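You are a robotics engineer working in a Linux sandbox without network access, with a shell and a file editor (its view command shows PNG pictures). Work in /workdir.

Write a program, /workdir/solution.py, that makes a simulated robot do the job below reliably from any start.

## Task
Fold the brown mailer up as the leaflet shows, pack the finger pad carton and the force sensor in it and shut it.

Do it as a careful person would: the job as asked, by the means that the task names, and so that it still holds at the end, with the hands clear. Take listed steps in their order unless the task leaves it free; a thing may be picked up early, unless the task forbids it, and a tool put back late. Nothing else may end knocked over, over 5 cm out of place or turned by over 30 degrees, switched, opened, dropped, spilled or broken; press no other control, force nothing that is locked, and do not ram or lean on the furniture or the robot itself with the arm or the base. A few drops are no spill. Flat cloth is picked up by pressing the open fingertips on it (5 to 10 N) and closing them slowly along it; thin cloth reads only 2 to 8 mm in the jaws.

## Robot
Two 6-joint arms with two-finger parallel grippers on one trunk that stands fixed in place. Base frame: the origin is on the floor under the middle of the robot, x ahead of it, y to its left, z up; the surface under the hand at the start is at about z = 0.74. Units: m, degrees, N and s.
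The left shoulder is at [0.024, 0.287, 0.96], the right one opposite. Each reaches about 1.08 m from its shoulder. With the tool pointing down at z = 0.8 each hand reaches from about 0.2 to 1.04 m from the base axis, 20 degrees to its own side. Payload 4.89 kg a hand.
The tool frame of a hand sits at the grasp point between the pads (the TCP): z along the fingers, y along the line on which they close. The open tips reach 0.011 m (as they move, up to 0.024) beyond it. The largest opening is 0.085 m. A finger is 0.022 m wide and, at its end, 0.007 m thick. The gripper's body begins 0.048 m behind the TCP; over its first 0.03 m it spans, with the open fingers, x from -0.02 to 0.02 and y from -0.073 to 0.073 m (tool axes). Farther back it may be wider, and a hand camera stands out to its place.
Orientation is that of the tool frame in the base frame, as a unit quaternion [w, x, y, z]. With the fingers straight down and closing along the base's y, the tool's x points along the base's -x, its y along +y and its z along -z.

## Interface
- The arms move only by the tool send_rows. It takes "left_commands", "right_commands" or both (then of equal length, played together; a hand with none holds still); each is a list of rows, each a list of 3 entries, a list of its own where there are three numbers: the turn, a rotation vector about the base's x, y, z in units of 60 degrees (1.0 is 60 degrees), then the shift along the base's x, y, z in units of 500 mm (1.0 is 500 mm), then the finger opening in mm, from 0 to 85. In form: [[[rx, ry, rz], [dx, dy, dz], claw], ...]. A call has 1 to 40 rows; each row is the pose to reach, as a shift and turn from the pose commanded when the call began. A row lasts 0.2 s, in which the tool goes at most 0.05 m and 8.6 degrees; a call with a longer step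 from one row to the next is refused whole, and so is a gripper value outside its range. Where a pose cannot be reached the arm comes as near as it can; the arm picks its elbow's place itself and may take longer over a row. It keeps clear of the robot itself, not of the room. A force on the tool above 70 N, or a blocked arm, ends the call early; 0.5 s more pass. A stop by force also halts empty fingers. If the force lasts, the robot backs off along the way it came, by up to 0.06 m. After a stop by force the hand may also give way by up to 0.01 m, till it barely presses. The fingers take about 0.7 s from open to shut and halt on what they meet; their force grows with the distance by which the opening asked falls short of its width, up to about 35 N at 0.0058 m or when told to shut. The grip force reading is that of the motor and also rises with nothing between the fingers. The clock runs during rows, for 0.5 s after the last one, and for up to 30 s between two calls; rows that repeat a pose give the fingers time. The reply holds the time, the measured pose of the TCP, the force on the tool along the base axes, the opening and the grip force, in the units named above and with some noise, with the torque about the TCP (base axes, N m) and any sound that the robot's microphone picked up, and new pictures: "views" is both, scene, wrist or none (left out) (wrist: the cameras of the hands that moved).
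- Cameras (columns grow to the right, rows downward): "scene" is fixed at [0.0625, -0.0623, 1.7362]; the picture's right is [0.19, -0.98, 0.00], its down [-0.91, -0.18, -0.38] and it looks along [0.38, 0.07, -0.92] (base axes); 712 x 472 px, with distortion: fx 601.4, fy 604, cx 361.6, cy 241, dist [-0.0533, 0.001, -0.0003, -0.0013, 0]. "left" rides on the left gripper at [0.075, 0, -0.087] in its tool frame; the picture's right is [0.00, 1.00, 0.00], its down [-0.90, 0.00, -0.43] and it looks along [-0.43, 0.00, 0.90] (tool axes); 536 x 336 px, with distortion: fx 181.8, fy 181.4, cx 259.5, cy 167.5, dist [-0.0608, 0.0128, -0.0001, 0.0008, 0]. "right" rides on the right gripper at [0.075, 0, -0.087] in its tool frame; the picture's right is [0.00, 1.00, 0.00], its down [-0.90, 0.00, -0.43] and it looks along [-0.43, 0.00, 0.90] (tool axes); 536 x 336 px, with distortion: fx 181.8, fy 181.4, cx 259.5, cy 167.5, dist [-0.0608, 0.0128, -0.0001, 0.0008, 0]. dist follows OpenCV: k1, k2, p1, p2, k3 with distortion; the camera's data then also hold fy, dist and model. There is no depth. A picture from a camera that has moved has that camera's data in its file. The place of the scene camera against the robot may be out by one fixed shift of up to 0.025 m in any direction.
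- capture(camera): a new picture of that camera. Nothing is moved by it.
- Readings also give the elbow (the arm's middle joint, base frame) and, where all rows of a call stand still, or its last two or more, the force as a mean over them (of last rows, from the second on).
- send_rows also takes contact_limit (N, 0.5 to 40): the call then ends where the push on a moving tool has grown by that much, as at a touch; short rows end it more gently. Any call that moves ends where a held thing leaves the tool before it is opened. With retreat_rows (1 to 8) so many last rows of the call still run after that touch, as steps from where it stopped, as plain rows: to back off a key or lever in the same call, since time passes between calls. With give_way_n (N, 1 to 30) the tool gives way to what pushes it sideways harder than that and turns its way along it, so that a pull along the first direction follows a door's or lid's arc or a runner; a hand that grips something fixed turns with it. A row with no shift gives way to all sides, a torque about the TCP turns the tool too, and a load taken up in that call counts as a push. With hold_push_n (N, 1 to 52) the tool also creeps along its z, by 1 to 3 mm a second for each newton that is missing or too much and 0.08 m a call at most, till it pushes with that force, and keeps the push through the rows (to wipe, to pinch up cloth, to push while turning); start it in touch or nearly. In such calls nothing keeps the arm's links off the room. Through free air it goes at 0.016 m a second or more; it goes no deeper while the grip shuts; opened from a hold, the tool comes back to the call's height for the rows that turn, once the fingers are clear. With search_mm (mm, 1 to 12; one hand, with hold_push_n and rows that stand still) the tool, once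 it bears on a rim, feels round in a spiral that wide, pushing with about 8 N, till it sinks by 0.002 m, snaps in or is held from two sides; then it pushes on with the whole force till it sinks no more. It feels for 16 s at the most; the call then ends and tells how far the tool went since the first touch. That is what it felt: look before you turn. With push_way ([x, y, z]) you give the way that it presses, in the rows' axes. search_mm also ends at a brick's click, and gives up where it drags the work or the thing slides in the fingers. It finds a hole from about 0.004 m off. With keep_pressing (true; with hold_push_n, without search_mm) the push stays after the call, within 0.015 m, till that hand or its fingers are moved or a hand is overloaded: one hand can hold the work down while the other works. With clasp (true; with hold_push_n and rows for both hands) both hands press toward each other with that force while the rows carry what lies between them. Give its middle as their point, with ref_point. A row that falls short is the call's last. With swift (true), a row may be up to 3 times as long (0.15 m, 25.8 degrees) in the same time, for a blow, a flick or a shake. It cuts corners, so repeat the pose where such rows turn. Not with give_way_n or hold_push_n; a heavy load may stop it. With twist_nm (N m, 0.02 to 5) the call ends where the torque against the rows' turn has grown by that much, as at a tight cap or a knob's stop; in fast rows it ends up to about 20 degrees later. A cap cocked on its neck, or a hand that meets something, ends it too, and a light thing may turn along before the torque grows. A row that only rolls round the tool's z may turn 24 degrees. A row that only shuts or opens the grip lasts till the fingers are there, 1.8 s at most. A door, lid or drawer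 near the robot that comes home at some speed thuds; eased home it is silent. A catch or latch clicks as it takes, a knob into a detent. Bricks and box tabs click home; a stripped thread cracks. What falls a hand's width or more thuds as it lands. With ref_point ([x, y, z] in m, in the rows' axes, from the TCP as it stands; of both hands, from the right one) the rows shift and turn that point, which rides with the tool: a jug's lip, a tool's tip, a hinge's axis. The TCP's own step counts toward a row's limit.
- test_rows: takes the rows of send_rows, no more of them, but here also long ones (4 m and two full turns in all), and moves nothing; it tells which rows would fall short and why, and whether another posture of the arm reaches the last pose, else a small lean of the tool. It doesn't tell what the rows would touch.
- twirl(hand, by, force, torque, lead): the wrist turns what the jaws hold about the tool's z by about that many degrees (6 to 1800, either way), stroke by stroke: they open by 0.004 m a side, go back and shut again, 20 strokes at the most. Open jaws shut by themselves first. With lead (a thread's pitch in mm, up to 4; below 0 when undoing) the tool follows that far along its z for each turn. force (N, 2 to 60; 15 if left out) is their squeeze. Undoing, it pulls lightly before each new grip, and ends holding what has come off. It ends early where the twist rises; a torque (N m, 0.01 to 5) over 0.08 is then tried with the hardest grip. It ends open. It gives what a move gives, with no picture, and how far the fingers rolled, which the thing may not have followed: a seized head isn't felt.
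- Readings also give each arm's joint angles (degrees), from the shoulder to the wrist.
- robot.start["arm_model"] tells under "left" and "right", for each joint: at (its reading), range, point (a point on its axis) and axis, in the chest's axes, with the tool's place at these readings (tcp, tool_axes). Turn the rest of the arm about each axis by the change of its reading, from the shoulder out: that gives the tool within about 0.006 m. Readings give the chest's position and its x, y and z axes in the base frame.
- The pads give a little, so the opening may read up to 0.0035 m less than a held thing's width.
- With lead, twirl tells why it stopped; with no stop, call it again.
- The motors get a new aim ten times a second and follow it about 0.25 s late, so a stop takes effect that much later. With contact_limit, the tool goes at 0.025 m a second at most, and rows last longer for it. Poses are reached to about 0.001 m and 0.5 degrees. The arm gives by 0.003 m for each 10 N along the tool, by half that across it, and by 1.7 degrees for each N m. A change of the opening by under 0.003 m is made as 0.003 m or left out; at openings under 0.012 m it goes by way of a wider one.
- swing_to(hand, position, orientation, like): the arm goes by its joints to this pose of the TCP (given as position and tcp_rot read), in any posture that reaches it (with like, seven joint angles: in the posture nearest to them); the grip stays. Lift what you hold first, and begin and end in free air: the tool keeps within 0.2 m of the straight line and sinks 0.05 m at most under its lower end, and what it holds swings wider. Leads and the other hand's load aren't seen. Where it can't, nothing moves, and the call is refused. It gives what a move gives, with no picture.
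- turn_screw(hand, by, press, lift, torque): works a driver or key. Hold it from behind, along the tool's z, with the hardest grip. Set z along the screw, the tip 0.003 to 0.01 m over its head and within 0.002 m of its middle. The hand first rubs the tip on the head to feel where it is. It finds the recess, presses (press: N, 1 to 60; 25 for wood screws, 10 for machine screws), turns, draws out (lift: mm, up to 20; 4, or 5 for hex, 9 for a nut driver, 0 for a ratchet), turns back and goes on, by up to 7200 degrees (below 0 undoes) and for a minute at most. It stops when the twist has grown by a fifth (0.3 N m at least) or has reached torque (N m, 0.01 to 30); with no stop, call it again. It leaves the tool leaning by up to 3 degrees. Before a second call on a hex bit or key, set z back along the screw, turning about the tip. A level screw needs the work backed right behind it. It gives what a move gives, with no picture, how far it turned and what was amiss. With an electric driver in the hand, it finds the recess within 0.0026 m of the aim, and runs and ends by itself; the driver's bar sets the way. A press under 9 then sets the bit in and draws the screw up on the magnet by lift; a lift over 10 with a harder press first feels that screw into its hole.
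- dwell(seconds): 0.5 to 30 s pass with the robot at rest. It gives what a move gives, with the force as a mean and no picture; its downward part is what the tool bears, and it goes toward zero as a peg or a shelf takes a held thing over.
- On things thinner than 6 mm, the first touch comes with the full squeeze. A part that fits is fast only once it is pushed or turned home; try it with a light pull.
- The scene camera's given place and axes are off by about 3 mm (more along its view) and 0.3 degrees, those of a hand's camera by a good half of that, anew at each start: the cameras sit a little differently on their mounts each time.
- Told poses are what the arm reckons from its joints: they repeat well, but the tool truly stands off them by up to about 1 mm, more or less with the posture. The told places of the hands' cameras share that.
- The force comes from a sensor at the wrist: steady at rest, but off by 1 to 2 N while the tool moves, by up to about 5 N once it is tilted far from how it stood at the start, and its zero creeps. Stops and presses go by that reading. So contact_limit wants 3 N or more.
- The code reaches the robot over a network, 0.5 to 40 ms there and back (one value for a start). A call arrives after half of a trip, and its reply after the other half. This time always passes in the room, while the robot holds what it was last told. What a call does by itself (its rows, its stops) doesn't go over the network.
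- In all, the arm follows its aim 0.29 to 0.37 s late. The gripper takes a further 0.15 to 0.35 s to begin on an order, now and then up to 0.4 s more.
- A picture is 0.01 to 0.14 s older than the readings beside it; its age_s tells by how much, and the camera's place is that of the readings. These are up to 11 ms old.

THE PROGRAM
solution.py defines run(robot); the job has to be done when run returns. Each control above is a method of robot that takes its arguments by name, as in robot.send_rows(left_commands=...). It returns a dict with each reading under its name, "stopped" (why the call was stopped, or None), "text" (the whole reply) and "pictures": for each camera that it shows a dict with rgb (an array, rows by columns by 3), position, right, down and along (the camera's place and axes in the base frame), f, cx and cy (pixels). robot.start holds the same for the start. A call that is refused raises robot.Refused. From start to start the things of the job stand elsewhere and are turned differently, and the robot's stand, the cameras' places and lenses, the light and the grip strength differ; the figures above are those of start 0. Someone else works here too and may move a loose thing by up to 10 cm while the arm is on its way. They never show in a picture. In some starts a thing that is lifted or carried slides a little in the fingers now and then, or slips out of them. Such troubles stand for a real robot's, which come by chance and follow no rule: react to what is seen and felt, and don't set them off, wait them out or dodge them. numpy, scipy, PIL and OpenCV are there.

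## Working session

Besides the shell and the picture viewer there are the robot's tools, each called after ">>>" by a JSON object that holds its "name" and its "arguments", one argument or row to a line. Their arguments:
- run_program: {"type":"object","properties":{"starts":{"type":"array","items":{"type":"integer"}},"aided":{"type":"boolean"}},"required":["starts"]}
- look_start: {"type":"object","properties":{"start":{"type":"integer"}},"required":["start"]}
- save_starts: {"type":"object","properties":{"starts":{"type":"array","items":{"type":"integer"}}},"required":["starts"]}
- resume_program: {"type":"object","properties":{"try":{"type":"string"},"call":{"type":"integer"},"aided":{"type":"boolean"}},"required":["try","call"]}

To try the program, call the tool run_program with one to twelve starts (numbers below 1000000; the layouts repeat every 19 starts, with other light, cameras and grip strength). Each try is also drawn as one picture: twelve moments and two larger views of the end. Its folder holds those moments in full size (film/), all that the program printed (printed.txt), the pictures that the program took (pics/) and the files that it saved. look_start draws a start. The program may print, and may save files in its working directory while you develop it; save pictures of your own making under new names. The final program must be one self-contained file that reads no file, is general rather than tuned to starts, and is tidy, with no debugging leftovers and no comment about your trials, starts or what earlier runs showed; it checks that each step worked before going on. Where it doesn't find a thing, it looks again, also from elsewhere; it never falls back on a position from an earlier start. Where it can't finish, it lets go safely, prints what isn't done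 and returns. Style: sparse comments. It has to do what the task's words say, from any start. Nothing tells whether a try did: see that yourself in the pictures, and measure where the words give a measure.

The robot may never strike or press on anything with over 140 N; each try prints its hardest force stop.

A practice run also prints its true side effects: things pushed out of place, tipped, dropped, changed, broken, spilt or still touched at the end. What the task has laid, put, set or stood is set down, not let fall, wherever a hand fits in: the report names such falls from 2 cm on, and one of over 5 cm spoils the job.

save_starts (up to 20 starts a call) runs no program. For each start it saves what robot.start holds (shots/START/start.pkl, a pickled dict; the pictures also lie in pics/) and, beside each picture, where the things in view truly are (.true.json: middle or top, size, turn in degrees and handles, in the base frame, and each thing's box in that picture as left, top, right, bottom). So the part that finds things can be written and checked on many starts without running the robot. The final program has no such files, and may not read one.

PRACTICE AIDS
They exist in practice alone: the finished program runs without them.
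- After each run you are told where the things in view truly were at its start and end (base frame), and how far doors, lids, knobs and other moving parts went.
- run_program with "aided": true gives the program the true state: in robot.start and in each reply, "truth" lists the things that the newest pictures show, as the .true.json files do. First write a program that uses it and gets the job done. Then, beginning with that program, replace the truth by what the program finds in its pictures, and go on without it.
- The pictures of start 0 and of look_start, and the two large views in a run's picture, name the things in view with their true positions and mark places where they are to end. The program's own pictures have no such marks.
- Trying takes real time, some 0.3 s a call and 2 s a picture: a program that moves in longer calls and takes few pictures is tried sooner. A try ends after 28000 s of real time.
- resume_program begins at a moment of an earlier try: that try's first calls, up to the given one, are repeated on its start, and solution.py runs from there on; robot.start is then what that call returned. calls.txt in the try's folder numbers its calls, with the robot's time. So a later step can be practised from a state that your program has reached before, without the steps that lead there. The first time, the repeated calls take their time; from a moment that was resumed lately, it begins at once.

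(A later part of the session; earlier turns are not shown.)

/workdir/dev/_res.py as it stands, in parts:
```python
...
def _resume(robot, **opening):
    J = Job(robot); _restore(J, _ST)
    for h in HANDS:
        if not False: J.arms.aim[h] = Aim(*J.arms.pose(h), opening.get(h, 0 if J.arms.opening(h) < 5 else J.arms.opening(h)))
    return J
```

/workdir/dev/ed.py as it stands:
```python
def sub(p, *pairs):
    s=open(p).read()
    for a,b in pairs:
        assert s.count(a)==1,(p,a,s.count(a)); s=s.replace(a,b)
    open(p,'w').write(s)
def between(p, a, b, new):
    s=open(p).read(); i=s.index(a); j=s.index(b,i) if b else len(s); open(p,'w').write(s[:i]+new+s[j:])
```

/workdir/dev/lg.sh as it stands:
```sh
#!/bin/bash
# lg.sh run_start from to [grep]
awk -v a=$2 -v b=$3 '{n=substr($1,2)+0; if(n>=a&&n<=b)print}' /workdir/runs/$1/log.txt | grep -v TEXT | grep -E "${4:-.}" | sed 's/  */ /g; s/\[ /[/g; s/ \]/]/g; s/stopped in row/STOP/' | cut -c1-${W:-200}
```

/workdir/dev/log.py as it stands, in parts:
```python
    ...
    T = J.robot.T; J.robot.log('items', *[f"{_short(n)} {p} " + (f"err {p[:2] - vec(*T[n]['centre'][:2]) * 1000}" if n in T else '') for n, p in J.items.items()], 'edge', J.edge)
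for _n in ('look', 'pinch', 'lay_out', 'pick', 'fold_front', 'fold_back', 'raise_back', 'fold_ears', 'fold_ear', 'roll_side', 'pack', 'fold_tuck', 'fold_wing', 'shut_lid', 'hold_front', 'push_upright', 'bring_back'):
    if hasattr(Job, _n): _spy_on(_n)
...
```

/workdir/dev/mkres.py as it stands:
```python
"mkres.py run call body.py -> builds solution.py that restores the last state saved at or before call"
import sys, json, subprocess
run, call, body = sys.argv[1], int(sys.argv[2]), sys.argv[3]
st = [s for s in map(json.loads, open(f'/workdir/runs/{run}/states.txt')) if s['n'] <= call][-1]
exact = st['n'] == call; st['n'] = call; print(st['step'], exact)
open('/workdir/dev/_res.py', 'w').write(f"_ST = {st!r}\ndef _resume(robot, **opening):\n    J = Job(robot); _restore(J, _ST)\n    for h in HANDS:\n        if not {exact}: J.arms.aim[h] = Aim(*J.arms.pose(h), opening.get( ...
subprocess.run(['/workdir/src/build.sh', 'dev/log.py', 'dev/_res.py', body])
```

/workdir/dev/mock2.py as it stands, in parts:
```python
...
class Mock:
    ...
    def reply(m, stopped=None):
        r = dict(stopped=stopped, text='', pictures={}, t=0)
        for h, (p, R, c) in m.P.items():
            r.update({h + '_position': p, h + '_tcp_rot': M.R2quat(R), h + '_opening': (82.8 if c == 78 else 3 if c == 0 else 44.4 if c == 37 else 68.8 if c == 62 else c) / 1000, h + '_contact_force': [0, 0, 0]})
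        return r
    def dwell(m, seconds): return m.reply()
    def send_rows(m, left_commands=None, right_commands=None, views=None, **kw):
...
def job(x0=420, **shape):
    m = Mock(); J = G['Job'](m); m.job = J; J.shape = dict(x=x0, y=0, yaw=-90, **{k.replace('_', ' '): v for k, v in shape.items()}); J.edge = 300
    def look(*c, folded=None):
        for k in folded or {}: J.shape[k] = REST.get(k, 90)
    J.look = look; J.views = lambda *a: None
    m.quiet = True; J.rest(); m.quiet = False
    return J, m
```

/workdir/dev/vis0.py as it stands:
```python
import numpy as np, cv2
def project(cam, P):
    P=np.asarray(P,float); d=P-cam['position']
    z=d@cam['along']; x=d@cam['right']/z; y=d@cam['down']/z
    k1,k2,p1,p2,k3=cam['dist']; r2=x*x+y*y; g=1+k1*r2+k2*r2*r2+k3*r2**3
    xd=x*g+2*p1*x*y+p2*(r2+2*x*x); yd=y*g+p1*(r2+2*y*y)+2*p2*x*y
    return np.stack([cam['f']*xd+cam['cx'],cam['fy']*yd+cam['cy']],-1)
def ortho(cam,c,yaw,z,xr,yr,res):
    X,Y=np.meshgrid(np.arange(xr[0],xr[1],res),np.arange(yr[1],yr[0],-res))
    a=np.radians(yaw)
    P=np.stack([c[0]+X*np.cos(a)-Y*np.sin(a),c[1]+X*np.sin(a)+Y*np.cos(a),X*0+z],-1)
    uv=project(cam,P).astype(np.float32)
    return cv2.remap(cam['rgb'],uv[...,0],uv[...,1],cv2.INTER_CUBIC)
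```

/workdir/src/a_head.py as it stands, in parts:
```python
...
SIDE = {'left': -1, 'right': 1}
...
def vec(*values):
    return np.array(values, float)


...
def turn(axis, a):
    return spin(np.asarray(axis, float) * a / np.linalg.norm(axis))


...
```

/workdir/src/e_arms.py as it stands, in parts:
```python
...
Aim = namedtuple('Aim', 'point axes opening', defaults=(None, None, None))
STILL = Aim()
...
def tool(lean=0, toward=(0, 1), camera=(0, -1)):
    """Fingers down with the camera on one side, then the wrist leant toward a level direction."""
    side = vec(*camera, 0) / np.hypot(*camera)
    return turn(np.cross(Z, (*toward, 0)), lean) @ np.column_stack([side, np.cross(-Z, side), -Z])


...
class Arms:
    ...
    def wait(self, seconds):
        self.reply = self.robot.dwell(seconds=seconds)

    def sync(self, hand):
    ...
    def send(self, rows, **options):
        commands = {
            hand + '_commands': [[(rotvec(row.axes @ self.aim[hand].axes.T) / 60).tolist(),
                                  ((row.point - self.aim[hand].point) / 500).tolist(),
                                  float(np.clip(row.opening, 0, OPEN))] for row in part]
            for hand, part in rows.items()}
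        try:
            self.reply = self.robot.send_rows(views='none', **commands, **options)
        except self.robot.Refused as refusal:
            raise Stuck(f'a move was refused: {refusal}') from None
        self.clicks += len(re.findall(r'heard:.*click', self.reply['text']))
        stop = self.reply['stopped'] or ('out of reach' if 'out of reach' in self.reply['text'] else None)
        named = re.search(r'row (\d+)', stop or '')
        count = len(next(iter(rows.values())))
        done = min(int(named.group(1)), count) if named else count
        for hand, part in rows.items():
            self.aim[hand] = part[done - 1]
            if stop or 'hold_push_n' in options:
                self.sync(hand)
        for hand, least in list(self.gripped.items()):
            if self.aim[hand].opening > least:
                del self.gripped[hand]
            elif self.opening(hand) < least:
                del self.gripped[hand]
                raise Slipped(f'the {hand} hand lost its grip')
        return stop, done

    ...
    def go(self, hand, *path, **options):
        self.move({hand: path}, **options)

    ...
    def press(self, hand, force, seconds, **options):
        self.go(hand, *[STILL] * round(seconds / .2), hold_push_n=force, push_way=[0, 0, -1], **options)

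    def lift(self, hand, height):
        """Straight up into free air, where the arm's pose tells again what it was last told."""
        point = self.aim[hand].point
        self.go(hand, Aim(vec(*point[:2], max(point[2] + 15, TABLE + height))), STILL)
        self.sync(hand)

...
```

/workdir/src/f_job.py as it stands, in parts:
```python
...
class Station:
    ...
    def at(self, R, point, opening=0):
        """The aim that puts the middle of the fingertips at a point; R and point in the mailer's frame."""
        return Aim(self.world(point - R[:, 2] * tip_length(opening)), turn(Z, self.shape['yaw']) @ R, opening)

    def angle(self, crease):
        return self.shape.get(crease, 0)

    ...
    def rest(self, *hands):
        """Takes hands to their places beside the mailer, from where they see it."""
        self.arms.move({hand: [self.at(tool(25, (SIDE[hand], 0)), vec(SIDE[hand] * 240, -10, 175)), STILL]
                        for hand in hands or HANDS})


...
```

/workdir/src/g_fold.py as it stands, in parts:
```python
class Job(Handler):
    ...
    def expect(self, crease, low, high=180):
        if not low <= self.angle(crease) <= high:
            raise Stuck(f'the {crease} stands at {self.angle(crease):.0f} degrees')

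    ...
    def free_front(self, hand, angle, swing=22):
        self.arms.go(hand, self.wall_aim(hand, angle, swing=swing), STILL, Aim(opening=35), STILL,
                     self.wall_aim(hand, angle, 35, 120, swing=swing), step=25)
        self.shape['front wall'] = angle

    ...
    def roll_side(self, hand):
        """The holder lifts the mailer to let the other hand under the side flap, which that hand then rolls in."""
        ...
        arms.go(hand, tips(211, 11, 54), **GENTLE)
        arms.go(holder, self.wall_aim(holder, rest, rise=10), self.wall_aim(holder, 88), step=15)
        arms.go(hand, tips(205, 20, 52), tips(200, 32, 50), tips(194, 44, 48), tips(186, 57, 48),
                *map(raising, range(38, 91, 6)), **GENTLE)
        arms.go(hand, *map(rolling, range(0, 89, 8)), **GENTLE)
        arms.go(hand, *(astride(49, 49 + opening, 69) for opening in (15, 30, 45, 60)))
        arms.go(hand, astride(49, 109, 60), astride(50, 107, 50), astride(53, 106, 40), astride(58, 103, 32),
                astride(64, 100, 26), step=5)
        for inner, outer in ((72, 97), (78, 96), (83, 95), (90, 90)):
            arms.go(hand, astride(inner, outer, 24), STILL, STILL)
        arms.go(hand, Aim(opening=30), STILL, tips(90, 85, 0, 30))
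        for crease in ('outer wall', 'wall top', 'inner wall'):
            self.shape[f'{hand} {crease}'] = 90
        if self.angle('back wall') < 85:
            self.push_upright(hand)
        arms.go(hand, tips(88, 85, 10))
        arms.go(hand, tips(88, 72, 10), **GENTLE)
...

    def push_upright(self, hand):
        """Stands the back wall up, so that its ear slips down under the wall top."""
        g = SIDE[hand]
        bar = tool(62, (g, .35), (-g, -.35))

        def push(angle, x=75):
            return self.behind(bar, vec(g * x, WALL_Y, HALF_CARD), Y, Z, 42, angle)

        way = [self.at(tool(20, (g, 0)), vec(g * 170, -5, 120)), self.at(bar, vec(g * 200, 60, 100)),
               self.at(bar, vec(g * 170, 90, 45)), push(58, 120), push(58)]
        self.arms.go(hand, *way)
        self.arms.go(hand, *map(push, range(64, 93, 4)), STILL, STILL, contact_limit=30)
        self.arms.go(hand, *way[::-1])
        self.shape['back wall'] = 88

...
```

```bash
cd /workdir && for s in 8 7 13 2; do echo == $s; W=210 dev/lg.sh 037_start$s 0 400 "raise_back|fold_back|sweep_bar|press_at" | head -24 | tail -15; done
```

```text
== 8
[113 189s] press_at 865 s 1 l [-55.5 225.8 15.7] o0.0 F[2.8 -2.2 -3.8] r [34.4 0.6 9.5] o0.0 F[0.3 -0.9 0.2] 
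[114 192s] press_at 866 s 13 l [-55.6 225.6 15.7] o0.0 F[2.8 -1.8 -4.5] r [34.6 0.8 4.5] o0.0 F[1. -3. 19.3] 
[115 197s] sweep_bar 949 s 21 l [-55.9 43.5 182.2] o0.0 F[3.3 -2.1 -3.3] r [34.6 0.9 4.5] o0.0 F[1.5 -3.2 18.8] 
[116 201s] sweep_bar 950 d l [-56. 43.5 182.1] o0.0 F[3. -1.7 -3.1] r [34.5 0.8 4.5] o0.0 F[1. -2.7 19.2] 
[117 203s] sweep_bar 951 s 8 l [-55.2 190. 112.4] o0.0 F[2.4 -2.4 -3.5] r [34.5 0.8 4.5] o0.0 F[0.6 -2.5 20.2] 
[118 205s] raise_back 970 s 4 l [-55.4 190. 112.2] o0.0 F[2.2 -2.3 -3.9] r [35.1 -0.6 98.7] o0.0 F[0.3 -0.3 0.2] 
[119 208s] fold_back 979 s 13 l [-55.5 190. 112.2] o0.0 F[2.2 -2.3 -4.] r [190. 0.6 130.5] o70.6 F[0.4 -0.2 0.5] 
[120 209s] press_at 864 s 3 l [-55.6 190. 112.3] o0.0 F[2.4 -2.2 -4.1] r [190.5 0.1 28.6] o70.6 F[-0.6 -0.1 0.3] 
[121 211s] press_at 865 s 1 l [-55.5 190.1 112.2] o0.0 F[2.3 -2.1 -3.8] r [189.6 0.5 6.3] o70.6 F[-0.2 -0.7 0.8] 
[122 214s] press_at 866 s 13 l [-55.6 189.7 112.5] o0.0 F[2.4 -2.6 -3.8] r [189.8 0.8 2.4] o74.9 F[-3.6 -2.9 25.1] 
[123 220s] sweep_bar 949 s 26 l [-55.1 -99.1 108.5] o0.0 F[2. 0. -0.2] r [189.4 1.3 2.5] o74.9 F[-3.2 -1.7 23.9] 
[124 226s] sweep_bar 950 d l [-55.1 -99.4 109.] o0.0 F[2. -1.7 -0.7] r [189.4 1.3 2.4] o74.5 F[-3.6 -1.2 23.8] 
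[125 230s] sweep_bar 951 s 12 l [-55.1 123. 165.5] o0.0 F[2.1 -2.4 -4.] r [189.3 1.5 2.2] o74.5 F[-3.6 -0.7 23.7] 
[126 231s] fold_back 982 s 6 l [-219.8 39.2 200.5] o0.0 F[2. -1.9 -2.8] r [189.4 1.2 2.2] o74.9 F[-1.2 1. 24.2] 
[127 232s] fold_back 983 s 4 l [-219.9 39.6 200.3] o0.0 F[2.3 -2. -2.5] r [189.6 0.5 67.2] o70.6 F[-0.8 0.6 -0.2] STOP 3 (right hand): the held thing left the tool; the commanded pose is now the
== 7
[65 130s] press_at 865 s 1 l [-55. 226.4 15.] o0.0 F[-0.5 1.5 -1.1] r [35.5 -0.1 8.5] o0.0 F[0.4 -0.4 0.5] 
[66 133s] press_at 866 s 13 l [-55.1 226.3 15.1] o0.0 F[0.2 2.2 -1.6] r [35.1 0.2 3.7] o0.0 F[-2.7 -3.5 21.5] 
[67 138s] sweep_bar 949 s 21 l [-55.6 43.2 181.9] o0.0 F[1.1 1. -1.4] r [35.1 0.4 3.8] o0.0 F[-0.1 -4.6 20.9] 
[68 143s] sweep_bar 950 d l [-55.7 43.2 182.] o0.0 F[0.6 1.5 -1.] r [34.9 0.4 3.8] o0.0 F[0. -3.8 20.9] 
[69 145s] sweep_bar 951 s 8 l [-55.5 189.7 112.] o0.0 F[-0.7 1.4 -1.6] r [34.9 0.4 3.8] o0.0 F[-0.2 -3.7 20.7] 
[70 146s] raise_back 970 s 4 l [-55.5 189.8 111.8] o0.0 F[-0.4 1.4 -1.3] r [35.2 -0.4 98.9] o0.0 F[0.3 0.1 -0.1] 
[71 150s] fold_back 979 s 13 l [-55.6 189.9 111.9] o0.0 F[-0.2 1.6 -1.2] r [190.4 0.4 129.6] o70.1 F[0.6 0.8 -0.1] 
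[72 151s] press_at 864 s 3 l [-55.7 190. 111.8] o0.0 F[-0.4 1.6 -1.6] r [189.6 -0.3 28.1] o70.1 F[0.5 0.1 0.] 
[73 153s] press_at 865 s 1 l [-55.6 189.9 111.9] o0.0 F[-0.5 1.5 -1.6] r [189.5 0.2 6.1] o70.1 F[1. 0.4 0.6] 
[74 156s] press_at 866 s 13 l [-55.8 189.5 112.1] o0.0 F[-0.8 1.5 -1.5] r [189.6 -1.4 0.4] o74.8 F[-6.7 0.7 25.1] 
[75 163s] sweep_bar 949 s 26 l [-55.4 -99. 108.4] o0.0 F[0.1 1.1 1.3] r [189.5 -0.7 0.3] o73.6 F[-5.6 -0.5 23.8] 
[76 169s] sweep_bar 950 d l [-55.4 -99. 108.5] o0.0 F[-0.1 0.9 1.4] r [189.5 -0.7 0.3] o73.6 F[-5.3 -0.5 23.8] 
[77 172s] sweep_bar 951 s 12 l [-55.7 122.9 165.2] o0.0 F[-1.2 1.4 -1.4] r [189.5 -0.5 0.3] o73.6 F[-4.5 -0.5 23.7] 
[78 174s] fold_back 982 s 6 l [-220.2 39.9 199.8] o0.0 F[-0.6 0.8 -0.9] r [189.5 -0.6 0.2] o73.6 F[-4.7 -0.5 24.5] 
[79 176s] fold_back 983 s 4 l [-220. 40.3 199.8] o0.0 F[0.1 1.4 -0.9] r [190.5 0.1 79.6] o80.0 F[0.4 0.2 -0.4] STOP 3 (right hand): the held thing left the tool; the commanded pose is now the
== 13
[79 152s] press_at 865 s 1 l [-55.2 225.5 14.7] o0.0 F[-0.3 0.6 -1.3] r [35. 0.6 9.] o0.0 F[0. -0.2 1.] 
[80 155s] press_at 866 s 13 l [-55.2 225.4 14.7] o0.0 F[0. 0.9 -1.8] r [35. 0.8 4.2] o0.0 F[-0.7 -4.1 19.8] 
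[81 160s] sweep_bar 949 s 21 l [-55.3 43.7 182.] o0.0 F[1.4 0.8 -1.3] r [34.9 1. 4.2] o0.0 F[0.1 -3.7 19.] 
[82 164s] sweep_bar 950 d l [-55.4 43.5 182.] o0.0 F[1.6 1.2 -1.1] r [34.8 1. 4.2] o0.0 F[-0.5 -3.5 19.5] 
[83 167s] sweep_bar 951 s 8 l [-54.7 190.3 112.] o0.0 F[-0.2 0.1 -0.5] r [34.7 0.9 4.2] o0.0 F[0.9 -1.3 19.] 
[84 168s] raise_back 970 s 4 l [-54.7 190. 111.9] o0.0 F[-0.3 0.3 -0.6] r [35.1 -0. 99.4] o0.0 F[0.1 -0.7 0.9] 
[85 172s] fold_back 979 s 13 l [-54.8 190.1 111.8] o0.0 F[0.1 0.2 -0.8] r [190.2 0.3 130.9] o70.8 F[-0.3 -0.4 0.1] 
[86 173s] press_at 864 s 3 l [-54.9 190.1 111.8] o0.0 F[-0.2 -0.1 -0.5] r [189.9 -0.1 28.] o70.8 F[0.2 0.2 0.2] 
[87 174s] press_at 865 s 1 l [-54.8 190.1 111.9] o0.0 F[-0.4 -0.2 -0.7] r [190. -0.2 6.] o70.8 F[-0.3 -0.3 0.4] 
[88 178s] press_at 866 s 13 l [-54.9 189.8 112.1] o0.0 F[-0.1 -0.2 -0.7] r [189.7 -1.7 0.8] o73.6 F[-6.5 -0.4 24.5] 
[89 184s] sweep_bar 949 s 26 l [-55.2 -99.3 108.2] o0.0 F[1.5 0.6 0.4] r [189.8 -0.8 0.7] o72.8 F[-6.5 -1. 24.2] 
[90 190s] sweep_bar 950 d l [-55.2 -99.6 108.3] o0.0 F[0.8 0.7 0.6] r [189.7 -0.8 0.7] o72.8 F[-6. -0.7 24.4] 
[91 193s] sweep_bar 951 s 12 l [-55.2 122.3 165.6] o0.0 F[-0.2 0.7 -0.9] r [189.8 -0.6 0.6] o72.4 F[-6. -0.6 23.9] 
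[92 196s] fold_back 982 s 6 l [-219.6 40. 200.1] o0.0 F[0.8 0.6 -1.] r [189.8 -0.6 0.6] o72.4 F[-5.9 -0.9 24.7] 
[93 197s] fold_back 983 s 4 l [-219.3 40.4 199.9] o0.0 F[0.3 0.6 -0.8] r [190.2 -0. 87.5] o68.8 F[-0.1 0. -0.6] STOP 3 (right hand): the held thing left the tool; the commanded pose is now the
== 2
[91 164s] press_at 865 s 1 l [-54.7 225.6 14.8] o0.0 F[-2.4 -0.7 -0.1] r [35.7 0.7 9.6] o0.0 F[0.5 -1.3 1.4] 
[92 167s] press_at 866 s 13 l [-54.8 225.4 14.9] o0.0 F[-2. -0.3 -0.6] r [35.5 1.1 4.8] o0.0 F[-0.5 -3.4 20.7] 
[93 172s] sweep_bar 949 s 21 l [-55.3 42.8 181.6] o0.0 F[-0.6 -1.1 -0.5] r [35.5 1.2 4.8] o0.0 F[-0.1 -3.7 20.7] 
[94 176s] sweep_bar 950 d l [-55.3 43. 181.8] o0.0 F[-1. -0.7 -0.3] r [35.4 1.2 4.8] o0.0 F[-0.1 -3.1 20.6] 
[95 179s] sweep_bar 951 s 8 l [-55. 189.7 112.1] o0.0 F[-2.8 -0.3 1.] r [35.4 1.2 4.8] o0.0 F[0. -2.6 20.] 
[96 180s] raise_back 970 s 4 l [-55.1 189.8 111.9] o0.0 F[-2.5 -0.5 0.7] r [35.7 -0. 98.9] o0.0 F[-0.2 -0.9 -1.] 
[97 183s] fold_back 979 s 13 l [-55.2 189.9 111.9] o0.0 F[-2.5 -0.6 0.8] r [190. 0.8 129.9] o70.4 F[0.3 0.4 -0.8] 
[98 185s] press_at 864 s 3 l [-55.2 189.9 111.9] o0.0 F[-2.6 -0.6 0.2] r [190. 0.1 28.5] o70.4 F[0.5 0.4 0.1] 
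[99 186s] press_at 865 s 1 l [-55.2 189.9 111.9] o0.0 F[-2.3 -0.6 0.3] r [190. -0. 6.1] o70.4 F[0. 0.4 0.4] 
[100 190s] press_at 866 s 13 l [-55.3 189.5 112.2] o0.0 F[-2.6 -0.6 0.4] r [190.1 0.8 3.1] o72.1 F[-3.2 -0.8 25.1] 
[101 196s] sweep_bar 949 s 26 l [-54.7 -99.3 108.3] o0.0 F[-0.9 -1.1 1.1] r [189.8 1.1 3.1] o72.1 F[-3.3 -1.4 24.9] 
[102 202s] sweep_bar 950 d l [-54.8 -99.2 108.1] o0.0 F[-1.2 -1. 0.9] r [189.8 1.1 3.1] o72.1 F[-2.8 -1.3 25.1] 
[103 206s] sweep_bar 951 s 12 l [-55.1 123.1 165.1] o0.0 F[-2.3 -0.8 0.1] r [189.7 1.2 3.1] o72.1 F[-2.7 -1.4 25.] 
[104 208s] fold_back 982 s 6 l [-219.8 39.6 199.9] o0.0 F[-1.4 -0.9 -0.5] r [189.7 1.2 3.1] o72.1 F[-2.2 -1.2 24.4] 
[105 209s] fold_back 983 s 4 l [-219.4 40.1 199.7] o0.0 F[-1.9 -1.1 -0.5] r [189.8 -0.3 86.7] o69.2 F[0. 0.1 -0.3] STOP 3 (right hand): the held thing left the tool; the commanded pose is now the
```

```bash
cd /workdir && sed -n '/def s_back/,/^def s_hold/p' dev/job3.py; cat dev/model.py | sed -n '1,200p'
```

```text
def s_back(s):
    s.look(('scene', 'right'))
    W = lambda a, c, shift=(0, 0, 0), r=36: s.wall('right', a, 25, r, c, 0, shift)
    s.moving = 'fw tf'
    s.one('right', [W(82, 30), W(82, 0)] + [W(a, 0, (0, 0, (82 - a) * .7)) for a in range(77, 46, -5)])
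    B = tool(62, (-1, 0), (1, 0))
    s.one('left', [s.at(B, (-200, 200, 120)), s.at(B, (-110, 226, 30)), s.at(B, (-90, 226, 15)), s.at(B, (-55, 226, 15))])
    s.one('right', [W(a, 0, (0, 0, (77 - a) * .7 + 1)) for a in range(52, 78, 5)] + [W(77, 30)] * 2 + [W(77, 30, r=90)])
    s.moving = 'tf l bw lbe rbe llw rlw'
    H = tool(12, (.5, -1), (0, -1))
    s.one('right', [s.at(H, (35, 0, 110), 0)])
    s.press('right', H, 35, 0, 0, n=20, over=100)
    def bar(a):
        R = tool(np.interp(a, [85, 130], [62, 30]), (-1, 0), (1, 0)); n = A([0, -sind(a), cosd(a)])
        return s.at(R, back_point(a, 180, -55, 1.5 + reach(R, n) + 30 * max(-R[:, 2] @ n, 0)))
    s.one('left', [bar(a) for a in np.linspace(14, 94, 21)])
    s.r.dwell(seconds=4)
    s.one('left', [bar(a) for a in np.linspace(88, 45, 8)])
    s.ang['bw'] = 52; s.moving = ''
    s.one('right', [s.up('right', 130), s.at(tool(cam=(1, 0)), (190, 0, 130), 70)])
    s.press('right', tool(cam=(1, 0)), 190, 0, 70)
    s.moving = 'tf l bw lbe rbe llw rlw'
    s.one('left', [bar(a) for a in np.linspace(50, 145, 24)])
    s.r.dwell(seconds=6)
    s.look(('scene', 'left', 'right'), 'peak', False)
    s.one('left', [bar(a) for a in np.linspace(138, 72, 10)])
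    s.ang['bw'] = 82; s.moving = ''
    s.one('left', [s.at(B, back_point(72, 180, -170, 16)), s.at(tool(45, (-1, 0), (1, 0)), (-220, 40, 200))])
    s.one('right', [s.up('right', 130), s.home('right')])
    s.look(('scene', 'left', 'right'), 'rest')
def s_hold(s, h, a=88):
import numpy as np, cv2, pickle, sys, os
sys.path.insert(0, os.path.dirname(__file__))
from lib0 import *
from vis0 import project
from scipy.spatial import ConvexHull
ARM = pickle.load(open('/workdir/shots/0/start.pkl', 'rb'))['arm_model']
CH = A([0, 0, .96]); J = [0, 1, 3, 4, 5, 6]
def fk(h, q):
    m = ARM[h]; R = np.eye(3); t = np.zeros(3); pts = []; axs = []
    for k, j in enumerate(J):
        p = A(m['point'][j]) + CH; a = A(m['axis'][j])
        pts.append(R @ p + t); axs.append(R @ a)
        Rj = rot(a, q[k] - m['at'][j])
        t = R @ (p - Rj @ p) + t; R = R @ Rj
    T = A(m['tool_axes']).T
    u, _, v = np.linalg.svd(T); T = u @ v
    return R @ (A(m['tcp']) + CH) + t, R @ T, A(pts), A(axs)
def q0(h): return A([ARM[h]['at'][j] for j in J])
def qlim(h): return A([ARM[h]['range'][j] for j in J])
def ik(h, p, R, q):
    q = A(q, float)
    for it in range(60):
        p1, R1, pts, axs = fk(h, q)
        e = np.r_[p - p1, Rot.from_matrix(R @ R1.T).as_rotvec() * .3]
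        if np.linalg.norm(e) < 1e-5: break
        Jm = np.vstack([np.cross(axs, p1 - pts).T, axs.T * .3])
        dq = np.degrees(np.linalg.solve(Jm.T @ Jm + 1e-5 * np.eye(6), Jm.T @ e))
        q += dq * min(1, 12 / np.abs(dq).max())
    return q, np.linalg.norm(e)
def box(x, y, z): return A([[a, b, c] for a in x for b in y for c in z], float)
def prism(yz, w): return A([[s * w, y, z] for y, z in yz for s in (-1, 1)], float)
def link(a, b, r, w):
    return prism([(p[0] + r * np.cos(t), p[1] + r * np.sin(t)) for p in (a, b) for t in np.arange(8) * np.pi / 4], w)
def cyl(r, z0, z1): return A([[r * np.cos(t), r * np.sin(t), z] for t in np.arange(12) * np.pi / 6 for z in (z0, z1)])
def gripper(c):
    "convex parts, tool frame, mm"
    h = c / 2; t = tiplen(c); out = {}
    for s, n in ((1, '+'), (-1, '-')):
        M = A([1, s, 1])
        out['pad' + n] = prism([(h, t), (h + 7, t), (h + 10, t - 10), (h + 13, t - 37.5), (h, t - 37.5)], 11) * M
        out['fol' + n] = link((h + 8, t - 42), (h + 25, t - 51), 6, 13.5) * M
        out['out' + n] = link((h + 25, t - 51), (h + 19.6, t - 98), 6.5, 13.5) * M
        out['inn' + n] = np.vstack([link((h + 7.8, t - 44.6), (12.7, -76.6), 6, 14), link((12.7, -76.6), (12.7, -76.6), 6, 19.5)]) * M
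        out['kn' + n] = link((h + 19.6, t - 98), (30.6, -83), 7, 10) * M
    out['palm'] = prism([(-20, -48.5), (20, -48.5), (40, -78), (-40, -78)], 20)
    out['base'] = np.vstack([cyl(37.5, -85, -142), cyl(28, -68, -69)])
    out['cam'] = (box((-21, 21), (-21, 21), (-23, 0)) @ ry(-25.5).T) + [75, 0, -87]
    out['arm'] = box((30, 75), (-8, 8), (-125, -105))
    out['w3'] = cyl(40, -142, -200)
    return out
def caps(h, q):
    p, R, P, X = fk(h, q)
    sh = P[1] ; el = P[2]; a = X[1] * (1 if (P[1] - P[0]) @ X[1] > 0 else -1)
    w1, w2 = P[3], P[4]; w3 = p - R[:, 2] * .242
    u = (w3 - w2) / np.linalg.norm(w3 - w2)
    return [(P[0] - [0, 0, .16], P[0], .065), (P[0], sh, .065), (sh, el + a * .13, .058), (el + a * .15, el - a * .03, .058), (el, w1, .045),
            (w1 - a * .04, w2, .045), (w2 - u * .055, w3, .045), (w3 - R[:, 2] * .055, p - R[:, 2] * .145, .045)]
HALF = dict(
    ear=[(89.7, 49), (130, 49), (134, 53), (134, 92), (106, 107), (89.7, 107)],
    wing=[(82, 111), (95, 113), (110, 122), (125, 137), (136.5, 150), (136.5, 173), (82, 192)])
def panels(a):
    "name -> (polygon xy, R, t) mid-plane in mailer frame, mm"
    out = {}
    def add(n, poly, parent, pivot, axis):
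        R0, t0 = out[parent][1:] if parent else (np.eye(3), A([0, 0, 1.5]))
        Rj = rot(axis, a.get(n, 0)); pv = A([*pivot, 0.])
        out[n] = (A(poly, float), R0 @ Rj, t0 + R0 @ (pv - Rj @ pv))
    rect = lambda x0, x1, y0, y1: [(x0, y0), (x1, y0), (x1, y1), (x0, y1)]
    add('base', rect(-93.3, 93.3, -46.4, 46.4), None, (0, 0), (1, 0, 0))
    add('fw', rect(-90, 90, -109.6, -46.4), 'base', (0, -46.4), (-1, 0, 0))
    add('bw', rect(-90, 90, 46.4, 109.3), 'base', (0, 46.4), (1, 0, 0))
    add('l', rect(-82.5, 82.5, 109.3, 199.1), 'bw', (0, 109.3), (1, 0, 0))
    add('tf', [(-78, 199.1), (78, 199.1), (78, 236), (72, 250), (58, 255.5), (-58, 255.5), (-72, 250), (-78, 236)], 'l', (0, 199.1), (1, 0, 0))
    for s, n in ((1, 'r'), (-1, 'l')):
        ax = (0, -s, 0)
        add(n + 'fe', A(HALF['ear']) * [s, -1], 'fw', (s * 89.7, 0), ax)
        add(n + 'be', A(HALF['ear']) * [s, 1], 'bw', (s * 89.7, 0), ax)
        add(n + 'lw', A(HALF['wing']) * [s, 1], 'l', (s * 82, 0), ax)
        add(n + 'ow', A(rect(93.3, 156.3, -48, 48)) * [s, 1], 'base', (s * 93.3, 0), ax)
        add(n + 'wt', A(rect(156.3, 163.1, -44, 44)) * [s, 1], n + 'ow', (s * 156.3, 0), ax)
        add(n + 'iw', A([(163.1, -44), (225, -41), (225, 41), (163.1, 44)]) * [s, 1], n + 'wt', (s * 163.1, 0), ax)
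    return out
def slab(pn): 
    poly, R, t = pn
    return A([[x, y, z] for x, y in poly for z in (-1.5, 1.5)]) @ R.T + t
def cdist(P, Q):
    "signed distance of convex sets (approx outside)"
    D = (P[:, None] - Q[None]).reshape(-1, 3)
    return ConvexHull(D, qhull_options='QJ').equations[:, 3].max()
def segd(a, b, c, d):
    t = np.linspace(0, 1, 14)[:, None]
    return np.linalg.norm((a + (b - a) * t)[:, None] - (c + (d - c) * t)[None], axis=2).min()
def gworld(F, pose):
    p, R, c = pose
    return {n: (v @ R.T + (p - F.c) * 1000) @ F.R for n, v in gripper(c).items()}
def near(G, S, lim):
    out = {}
    for n, v in G.items():
        for m, w in S.items():
            gap = np.maximum(v.min(0) - w.max(0), w.min(0) - v.max(0)).max()
            if gap > lim: continue
            d = cdist(v, w)
            if d < lim and (m not in out or d < out[m][1]): out[m] = (n, round(d))
    return out
def solids(F, ang, edge=None):
    S = {n: slab(p) for n, p in panels(ang).items()}
    S['table'] = box((-600, 600), (-145, 600), (-30, 0))
    S['leaflet'] = A([[x, y, z] for x in (-400, 400) for y, z in ((285, 0), (478, 265), (500, 0))], float)
    return S
QS = {}
def check(F, poses, ang, lim=4, tag='', pr=True):
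    S = solids(F, ang); res = []; C = {}; G = {}
    for h, pose in poses.items():
        q, e = ik(h, pose[0], pose[1], QS.get(h, q0(h))); QS[h] = q
        L = qlim(h); mg = np.minimum(q - L[:, 0], L[:, 1] - q)
        G[h] = gworld(F, pose); C[h] = caps(h, q)
        low = min(min(a[2], b[2]) - r for a, b, r in C[h][4:]) - .74
        lf = min(min((F.inv(x) - [0, 285, 0]) @ A([0, -.81, .59]) for x in (a, b)) - r * 1000 for a, b, r in C[h][3:])
        body = min(min(np.hypot(max(x[0] - .14, 0), max(x[2] - .80, 0)) for x in (a, b)) - r for a, b, r in C[h][4:])
        own = min(segd(a, b, c, d) - r - s for a, b, r in C[h][5:] for c, d, s in C[h][:3])
        res.append(f"{h[0]}: q={q.round().astype(int).tolist()}" + (' IKFAIL' if e > 1e-3 else '') + (f' LIM{mg.min():.0f}' if mg.min() < 8 else '') + (f' low{low*1000:.0f}' if low < .03 else '') + (f' leaf{lf:.0f}' if lf < 30 else '') + (f' body{body*1000:.0f}' if body < .05 else '') + (f' own{own*1000:.0f}' if own < .04 else '') + ' ' + ' '.join(f'{m}:{n}{d:+d}' for m, (n, d) in near(G[h], S, lim).items()))
    if len(poses) == 2:
        d = min(segd(a, b, c, d) - r - s for a, b, r in C['left'] for c, d, s in C['right'])
        g = near(G['left'], G['right'], 40)
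        res.append(f"arms {d*1000:.0f} " + (str(min(((v[1], v[0], k) for k, v in g.items()))) if g else ''))
    if pr: print(tag, ' | '.join(res))
    return G, C
def render(F, poses, ang, view=(-60, 25), scale=1.1, centre=(0, 20, 70), size=(520, 420)):
    az, el = np.radians(view)
    d = A([np.cos(az) * np.cos(el), np.sin(az) * np.cos(el), np.sin(el)]); r = np.cross([0, 0, 1], d); r /= np.linalg.norm(r); u = np.cross(d, r)
    items = [(slab(p), (110, 160, 205)) for p in panels(ang).values()]
    for h, pose in poses.items():
        items += [(v, (170, 110, 90) if h == 'left' else (100, 150, 100)) for v in gworld(F, pose).values()]
    im = np.full((size[1], size[0], 3), 255, np.uint8); zb = np.full((size[1], size[0]), -1e9)
    Y, X = np.mgrid[:size[1], :size[0]]
    for v, col in items:
        w = v - centre; S = np.c_[w @ r * scale + size[0] / 2, -w @ u * scale + size[1] / 2, w @ d * scale]
        H = ConvexHull(S, qhull_options='QJ')
        for sx, eq in zip(H.simplices, H.equations):
            if eq[2] < 1e-3: continue
            m = np.zeros(zb.shape, np.uint8); cv2.fillConvexPoly(m, (S[sx, :2] * 16).astype(np.int32), 1, shift=4)
            ys, xs = np.nonzero(m)
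            z = np.clip(-(eq[0] * xs + eq[1] * ys + eq[3]) / eq[2], S[sx, 2].min(), S[sx, 2].max()); k = z > zb[ys, xs]
            zb[ys[k], xs[k]] = z[k]; im[ys[k], xs[k]] = A(col) * (.75 + .4 * eq[:3] @ A([.35, -.7, .6]))
    return im
```

```bash
cd /workdir && cat > /tmp/e.py <<'EOF'
exec(open('/workdir/dev/ed.py').read())
p='/workdir/src/g_fold.py'
between(p, "        for inner, outer in ((72, 97)", "    def push_upright", '''        for inner, outer in ((72, 97), (78, 96), (83, 96)):
            arms.go(hand, astride(inner, outer, 24), STILL, STILL)
        for crease in ('outer wall', 'wall top', 'inner wall'):
            self.shape[f'{hand} {crease}'] = 90
        self.latch(hand, clicks)
        if self.angle('back wall') < 85:
            self.push_upright(hand)
        arms.lift(hand, 130)
        self.free_front(holder, 88)
        self.rest()
        self.look(folded={f'{hand} outer wall': range(0, 91, 5)})
        self.expect(f'{hand} outer wall', 85)

    def latch(self, hand, clicks):
        """The fingers keep the double wall shut while the palm presses its tab into the slot."""
        arms, x = self.arms, SIDE[hand] * 90

        def astride(y, z, opening, lean=35):
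            return self.at(turn(X, lean) @ tool(), vec(x, y, z), opening)

        arms.go(hand, astride(25, 28, 13))
        arms.go(hand, astride(25, 26, 7), STILL, STILL)
        for force in (25, 35, 45):
            arms.press(hand, force, 3)
            if arms.clicks > clicks:
                break
        arms.go(hand, Aim(arms.aim[hand].point + 8 * Z, None, 30), STILL, astride(0, 50, 30, 20), astride(0, 85, 30, 0))

''')
sub('/workdir/src/e_arms.py', ('''        self.reply = self.robot.dwell(seconds=seconds)
''', '''        self.hear(self.robot.dwell(seconds=seconds))

    def hear(self, reply):
        self.reply = reply
        self.clicks += len(re.findall(r'heard:.*click', reply['text']))
'''), ('''            self.reply = self.robot.send_rows(views='none', **commands, **options)
''', '''            self.hear(self.robot.send_rows(views='none', **commands, **options))
'''), ('''        self.clicks += len(re.findall(r'heard:.*click', self.reply['text']))
        stop =''', '''        stop ='''))
EOF
python3 /tmp/e.py; sed -i "s/'push_upright', 'bring_back'/'push_upright', 'bring_back', 'latch'/" dev/log.py; cd dev && cat > /tmp/m.py <<'EOF'
import sys; sys.path.insert(0,'/workdir/dev')
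from mock2 import *
J, m = job(front_wall=84, back_wall=72, left_front_ear=90, right_front_ear=90, left_back_ear=85, right_back_ear=85)
J.roll_side('right'); print('=='); J.roll_side('left')
EOF
python3 /tmp/m.py | grep -E "latch|==" ; cd ..; cat > dev/x.py <<'EOF'
def run(robot):
    J = _resume(robot)
    try:
        J.roll_side('right'); J.roll_side('left')
    except Stuck as e: print('stuck', e)
EOF
python3 dev/mkres.py 037_start2 146 dev/x.py
```

```text
latch:221 < roll_side:205 n=4 R rfe 5 pad-@0; R rwt 3 pad-@0; R riw 1 pad+@3; R rbe 1 pad-@0; R row 1 pad-@0
latch:222 < roll_side:205 n=3 R rfe 2 pad+@0; R rbe -2 pad-@0; R row -1 pad-@0; R rwt 0 pad+@0; R riw -2 pad+@0
==
latch:221 < roll_side:205 n=4 L lfe 5 pad+@0; L lbe 1 pad+@0; L low 1 pad+@0; L lwt 3 pad+@0; L liw 1 pad-@3
latch:222 < roll_side:205 n=3 L lfe 2 pad-@0; L lbe -2 pad+@0; L low -1 pad+@0; L lwt 0 pad-@0; L liw -2 pad-@0
1325 solution.py
roll_side right True
```

>>> {"name": "resume_program", "arguments": {
  "try": "037_start2",
  "call": 146,
  "aided": true
}}

```text
start 2: the program ran to its end; ended at 437 s after 54 calls; force stops 0; side effects: none; picture: runs/038_start2/film.png
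truly, at the start (base frame, m): brown mailer middle [0.443, 0.109, 0.741], turned -108.0 degrees; finger pad carton middle [0.451, -0.216, 0.749], turned -5.0 degrees; brown mailer inside top [0.447, 0.108, 0.743], turned -108.0 degrees; force sensor middle [0.448, 0.352, 0.749], turned -107.0 degrees; brown mailer right lid wing middle [0.557, -0.039, 0.741], turned to 0.0 degrees (shut 90.0, open 0.0); brown mailer left inner wall middle [0.504, 0.293, 0.741], turned to -0.0 degrees (shut 90.0, open 0.0); brown mailer right back ear middle [0.481, -0.02, 0.741], turned to 0.0 degrees (shut 90.0, open 0.0); brown mailer left wall top middle [0.494, 0.261, 0.741], turned to -0.0 degrees (shut 90.0, open 0.0); brown mailer left back ear middle [0.551, 0.19, 0.741], turned to 0.0 degrees (shut 90.0, open 0.0); brown mailer left outer wall middle [0.483, 0.228, 0.741], turned to -0.0 degrees (shut 90.0, open 0.0); brown mailer right inner wall middle [0.383, -0.075, 0.741], turned to -0.0 degrees (shut 90.0, open 0.0); brown mailer left lid wing middle [0.622, 0.16, 0.741], turned to 0.0 degrees (shut 90.0, open 0.0); brown mailer right wall top middle [0.393, -0.043, 0.741], turned to -0.0 degrees (shut 90.0, open 0.0); brown mailer right outer wall middle [0.404, -0.01, 0.741], turned to -0.0 degrees (shut 90.0, open 0.0); brown mailer lid middle [0.59, 0.061, 0.741], turned to -0.0 degrees (shut 90.0, open 0.0); brown mailer tuck flap middle [0.659, 0.038, 0.741], turned to -0.0 degrees (shut 90.0, open 0.0)
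truly, at the end (base frame, m): brown mailer middle [0.417, 0.001, 0.741], turned -88.0 degrees; finger pad carton middle [0.554, -0.27, 0.749], turned -84.0 degrees; brown mailer inside top [0.421, 0.001, 0.743], turned -88.0 degrees; force sensor middle [0.412, 0.39, 0.749], turned -106.0 degrees; brown mailer left lid wing middle [0.462, 0.107, 0.849], turned to 0.1 degrees (shut 90.0, open 0.0); brown mailer right lid wing middle [0.47, -0.102, 0.849], turned to -3.5 degrees (shut 90.0, open 0.0); brown mailer right wall top middle [0.42, -0.089, 0.805], turned to 79.1 degrees (shut 90.0, open 0.0); brown mailer left wall top middle [0.414, 0.091, 0.805], turned to 81.5 degrees (shut 90.0, open 0.0); brown mailer right outer wall middle [0.42, -0.092, 0.773], turned to 89.6 degrees (shut 90.0, open 0.0); brown mailer left outer wall middle [0.414, 0.095, 0.773], turned to 89.6 degrees (shut 90.0, open 0.0); brown mailer right inner wall middle [0.42, -0.085, 0.775], turned to 100.1 degrees (shut 90.0, open 0.0); brown mailer left inner wall middle [0.414, 0.088, 0.775], turned to 97.8 degrees (shut 90.0, open 0.0); brown mailer tuck flap middle [0.468, 0.003, 0.922], turned to -0.1 degrees (shut 90.0, open 0.0); brown mailer lid middle [0.466, 0.003, 0.849], turned to -1.0 degrees (shut 90.0, open 0.0); brown mailer front wall middle [0.37, 0.0, 0.773], turned to 89.0 degrees (shut 90.0, open 0.0); brown mailer back wall middle [0.464, 0.003, 0.773], turned to 89.2 degrees (shut 90.0, open 0.0)
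truly, parts that move: brown mailer right lid wing turns from 90 (shut) to 0 (open) degrees: 0 at the start, -6.2 to 0.1 on the way, -3.5 at the end; brown mailer left inner wall turns from 90 (shut) to 0 (open) degrees: -0 at the start, -6 to 105.4 on the way, 97.8 at the end; brown mailer right back ear turns from 90 (shut) to 0 (open) degrees: 0 at the start, -4.2 to 146.1 on the way, 89.4 at the end; brown mailer left wall top turns from 90 (shut) to 0 (open) degrees: -0 at the start, -5.5 to 90.7 on the way, 81.5 at the end; brown mailer left back ear turns from 90 (shut) to 0 (open) degrees: 0 at the start, -4.2 to 147.3 on the way, 89.4 at the end; brown mailer left outer wall turns from 90 (shut) to 0 (open) degrees: -0 at the start, -2.9 to 90.4 on the way, 89.6 at the end; brown mailer right inner wall turns from 90 (shut) to 0 (open) degrees: -0 at the start, -0 to 110.2 on the way, 100.1 at the end; brown mailer left lid wing turns from 90 (shut) to 0 (open) degrees: 0 at the start, 0 to 1.6 on the way, 0.1 at the end
```

```bash
cd /workdir && W=170 dev/lg.sh 038_start2 157 260 "latch|push_up|roll_side 10[45]"; grep -E "look" runs/038_start2/log.txt | sed 's/^\(\[[0-9]* [0-9]*s\]\).*| ERR/\1 ERR/' | tail -2
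```

```text
[157 347s] roll_side 1050 s 10 l [-28. -47.6 37.1] o2.7 F[-1.5 -1.9 -1.4] r [81.4 -0.1 26.9] o36.4 F[0.7 0.2 1.4] 
[158 348s] roll_side 1053 s 3 l [-27.6 -47.6 37.5] o2.7 F[-1.3 -3. -0.5] r [84. -0.3 24.8] o24.8 F[-0.1 1.7 0.1] 
[159 350s] roll_side 1053 s 3 l [-27.7 -47.7 37.4] o2.7 F[-0.7 -3.1 -0.8] r [86.2 0.1 24.4] o19.2 F[0.1 1.5 0.] 
[160 351s] roll_side 1053 s 3 l [-28.3 -47.7 37.5] o2.7 F[-1.1 -1. -0.6] r [88.9 -0.3 24.7] o13.6 F[-0.2 -0.5 0.2] STOP 3 (right hand): the held thing left the tool; the 
[161 352s] roll_side 1053 s 1 l [-28.3 -47.8 37.4] o2.7 F[-1.4 -1. -0.2] r [90. -0.1 24.] o13.6 F[-1. -0.6 0.4] 
[161 352s] > latch right
[162 354s] latch 1072 s 4 l [-28.3 -47.8 37.5] o2.7 F[-1. -1.2 -0.5] r [90.1 24.8 27.8] o13.6 F[-0.1 -2.1 0.3] 
[163 355s] latch 1073 s 3 l [-28.3 -47.8 37.2] o2.7 F[-1.2 -0.8 -1.3] r [90. 24.8 27.7] o9.2 F[-0.5 -1.7 5.1] 
[164 359s] latch 1075 s 15 l [-28.2 -47.9 37.2] o2.7 F[-0.8 -1.3 -1.7] r [90. 24.9 27.3] o9.2 F[-1.8 -3.7 25.6] 
[165 362s] latch 1075 s 15 l [-28.3 -48. 37.3] o2.7 F[-0.3 -0.8 -1.6] r [89.6 25. 25.9] o9.6 F[-2.9 -5.3 33.8] heard: click
[166 365s] latch 1078 s 8 l [-28.1 -47.8 37.4] o2.7 F[-1.3 -1.2 -1.1] r [90.3 -0.3 70.6] o30.4 F[0.4 -0.5 -1.4] 
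[166 365s] > push_upright right
[167 370s] push_upright 1090 s 24 l [-28.3 -47.8 37.4] o2.7 F[-0.8 -1.1 -1.2] r [75.3 80.6 15.8] o0.0 F[-0.3 0. -0.8] 
[168 373s] push_upright 1091 s 10 l [-29.4 -51. 36.9] o3.2 F[-9.6 2.3 0.3] r [77.6 57.8 30.1] o0.0 F[8.6 -3.7 -0.5] 
[169 378s] push_upright 1092 s 22 l [-28.3 -47.6 37.3] o2.7 F[-1.4 -1.3 -0.9] r [170.3 -5.5 105.4] o0.0 F[0.1 -0.2 -0.2] 
[170 379s] roll_side 1059 s 2 l [-28.3 -47.6 37.3] o2.7 F[-1.4 -1.3 -0.6] r [170.4 -5.2 120.5] o0.0 F[-0.3 -0.7 -1.5] 
[176 388s] roll_side 1041 s 6 l [-249.7 -0.4 11.2] o0.0 F[-2.4 -1.5 0.1] r [240.2 -10.3 174.8] o0.0 F[0.3 -0.1 -0.7] 
[180 397s] roll_side 1043 s 4 l [-249.8 -0.5 11.2] o0.0 F[-2.4 -1.9 0.3] r [28.2 -48. 87.4] o2.7 F[-0.7 -0.2 -1.6] 
[181 399s] roll_side 1044 s 1 l [-211.4 -0.4 11.] o0.0 F[-2.1 -1.1 -0.1] r [28.2 -48.3 87.4] o2.7 F[-0.9 -0.4 -1.4] 
[182 401s] roll_side 1045 s 4 l [-211.5 -0.4 10.9] o0.0 F[-2.1 -1. -0.6] r [27.8 -47.3 37.7] o2.7 F[0.3 -1.2 -0.2] 
[183 408s] roll_side 1046 s 13 l [-108.7 0.1 105.7] o0.0 F[-1.8 0. 0.4] r [28.1 -47.5 37.8] o2.7 F[0.1 -1.3 0.] 
[184 412s] roll_side 1048 s 12 l [-49.5 -0.2 69.7] o0.0 F[-0.8 -0.3 1.6] r [28.1 -47.5 37.7] o2.7 F[0.2 -1.4 -0.4] 
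[185 413s] roll_side 1049 s 4 l [-79.1 -0.4 69.6] o60.0 F[-0.6 -1.4 0.9] r [28. -47.5 37.7] o2.7 F[0. -1. -0.4] 
[186 416s] roll_side 1050 s 10 l [-82.1 -0.2 26.3] o36.9 F[-1. -2.1 1.9] r [27.8 -47.6 37.7] o2.7 F[0.5 -0.2 -0.8] 
[187 417s] roll_side 1053 s 3 l [-84.6 0.1 23.7] o24.8 F[-1. -3.4 -0.3] r [27.6 -47.5 37.7] o2.7 F[0.4 0.7 -0.5] 
[188 418s] roll_side 1053 s 3 l [-86.3 -0.1 24.3] o19.6 F[-0.7 -3.7 0.3] r [27.3 -47.4 37.9] o2.7 F[-0.5 2. -0.1] 
[189 420s] roll_side 1053 s 3 l [-89.9 -0.2 23.7] o13.2 F[-0.7 -1.4 -0.1] r [28. -47.5 37.8] o2.7 F[0.2 -0.5 -0.6] STOP 3 (left hand): the held thing left the tool; the c
[190 421s] roll_side 1053 s 1 l [-89.8 -0.1 23.8] o13.2 F[-0.8 -1.5 0.1] r [28. -47.5 37.8] o2.7 F[0.3 -0.8 -0.5] 
[190 421s] > latch left
[191 423s] latch 1072 s 4 l [-90.2 25.2 27.6] o13.2 F[-0.2 -1. 2.4] r [28. -47.5 37.8] o2.7 F[0.5 -0.6 -0.9] 
[192 424s] latch 1073 s 3 l [-90. 25.3 27.] o9.6 F[0.3 -0.9 5.1] r [28. -47.5 37.7] o2.7 F[0.5 -0.4 -0.7] 
[193 428s] latch 1075 s 15 l [-89.8 25.8 15.2] o9.6 F[-0.7 1.9 18.8] r [28. -47.7 37.8] o2.7 F[0.5 -0.8 -0.8] heard: click
[194 430s] latch 1078 s 8 l [-90.8 -1.4 78.4] o30.0 F[-1.6 -1.5 -1.1] r [28. -47.4 37.8] o2.7 F[0.7 -0.5 -0.8] 
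[195 431s] roll_side 1059 s 2 l [-90.4 -1.1 99.9] o30.0 F[-0.9 -1.1 -0.4] r [28. -47.5 37.8] o2.7 F[0.2 -0.3 -0.7] 
[175 385s] ERR [0.8 0.4 0.4] z-0 t0 lbe=85.0 lfe=90.9 rbe=89.4 rfe=89.4 riw=99.9 rlw=-3.5 row=89.6 rwt=79.3
[200 437s] ERR [0.7 0.6 0.4] z-0 t0 bw=89.2 fw=89.0 lbe=89.4 lfe=89.4 liw=97.8 low=89.6 lwt=81.5 rbe=89.4 riw=100.1 rlw=-3.5 row=89.6 rwt=79.1
```

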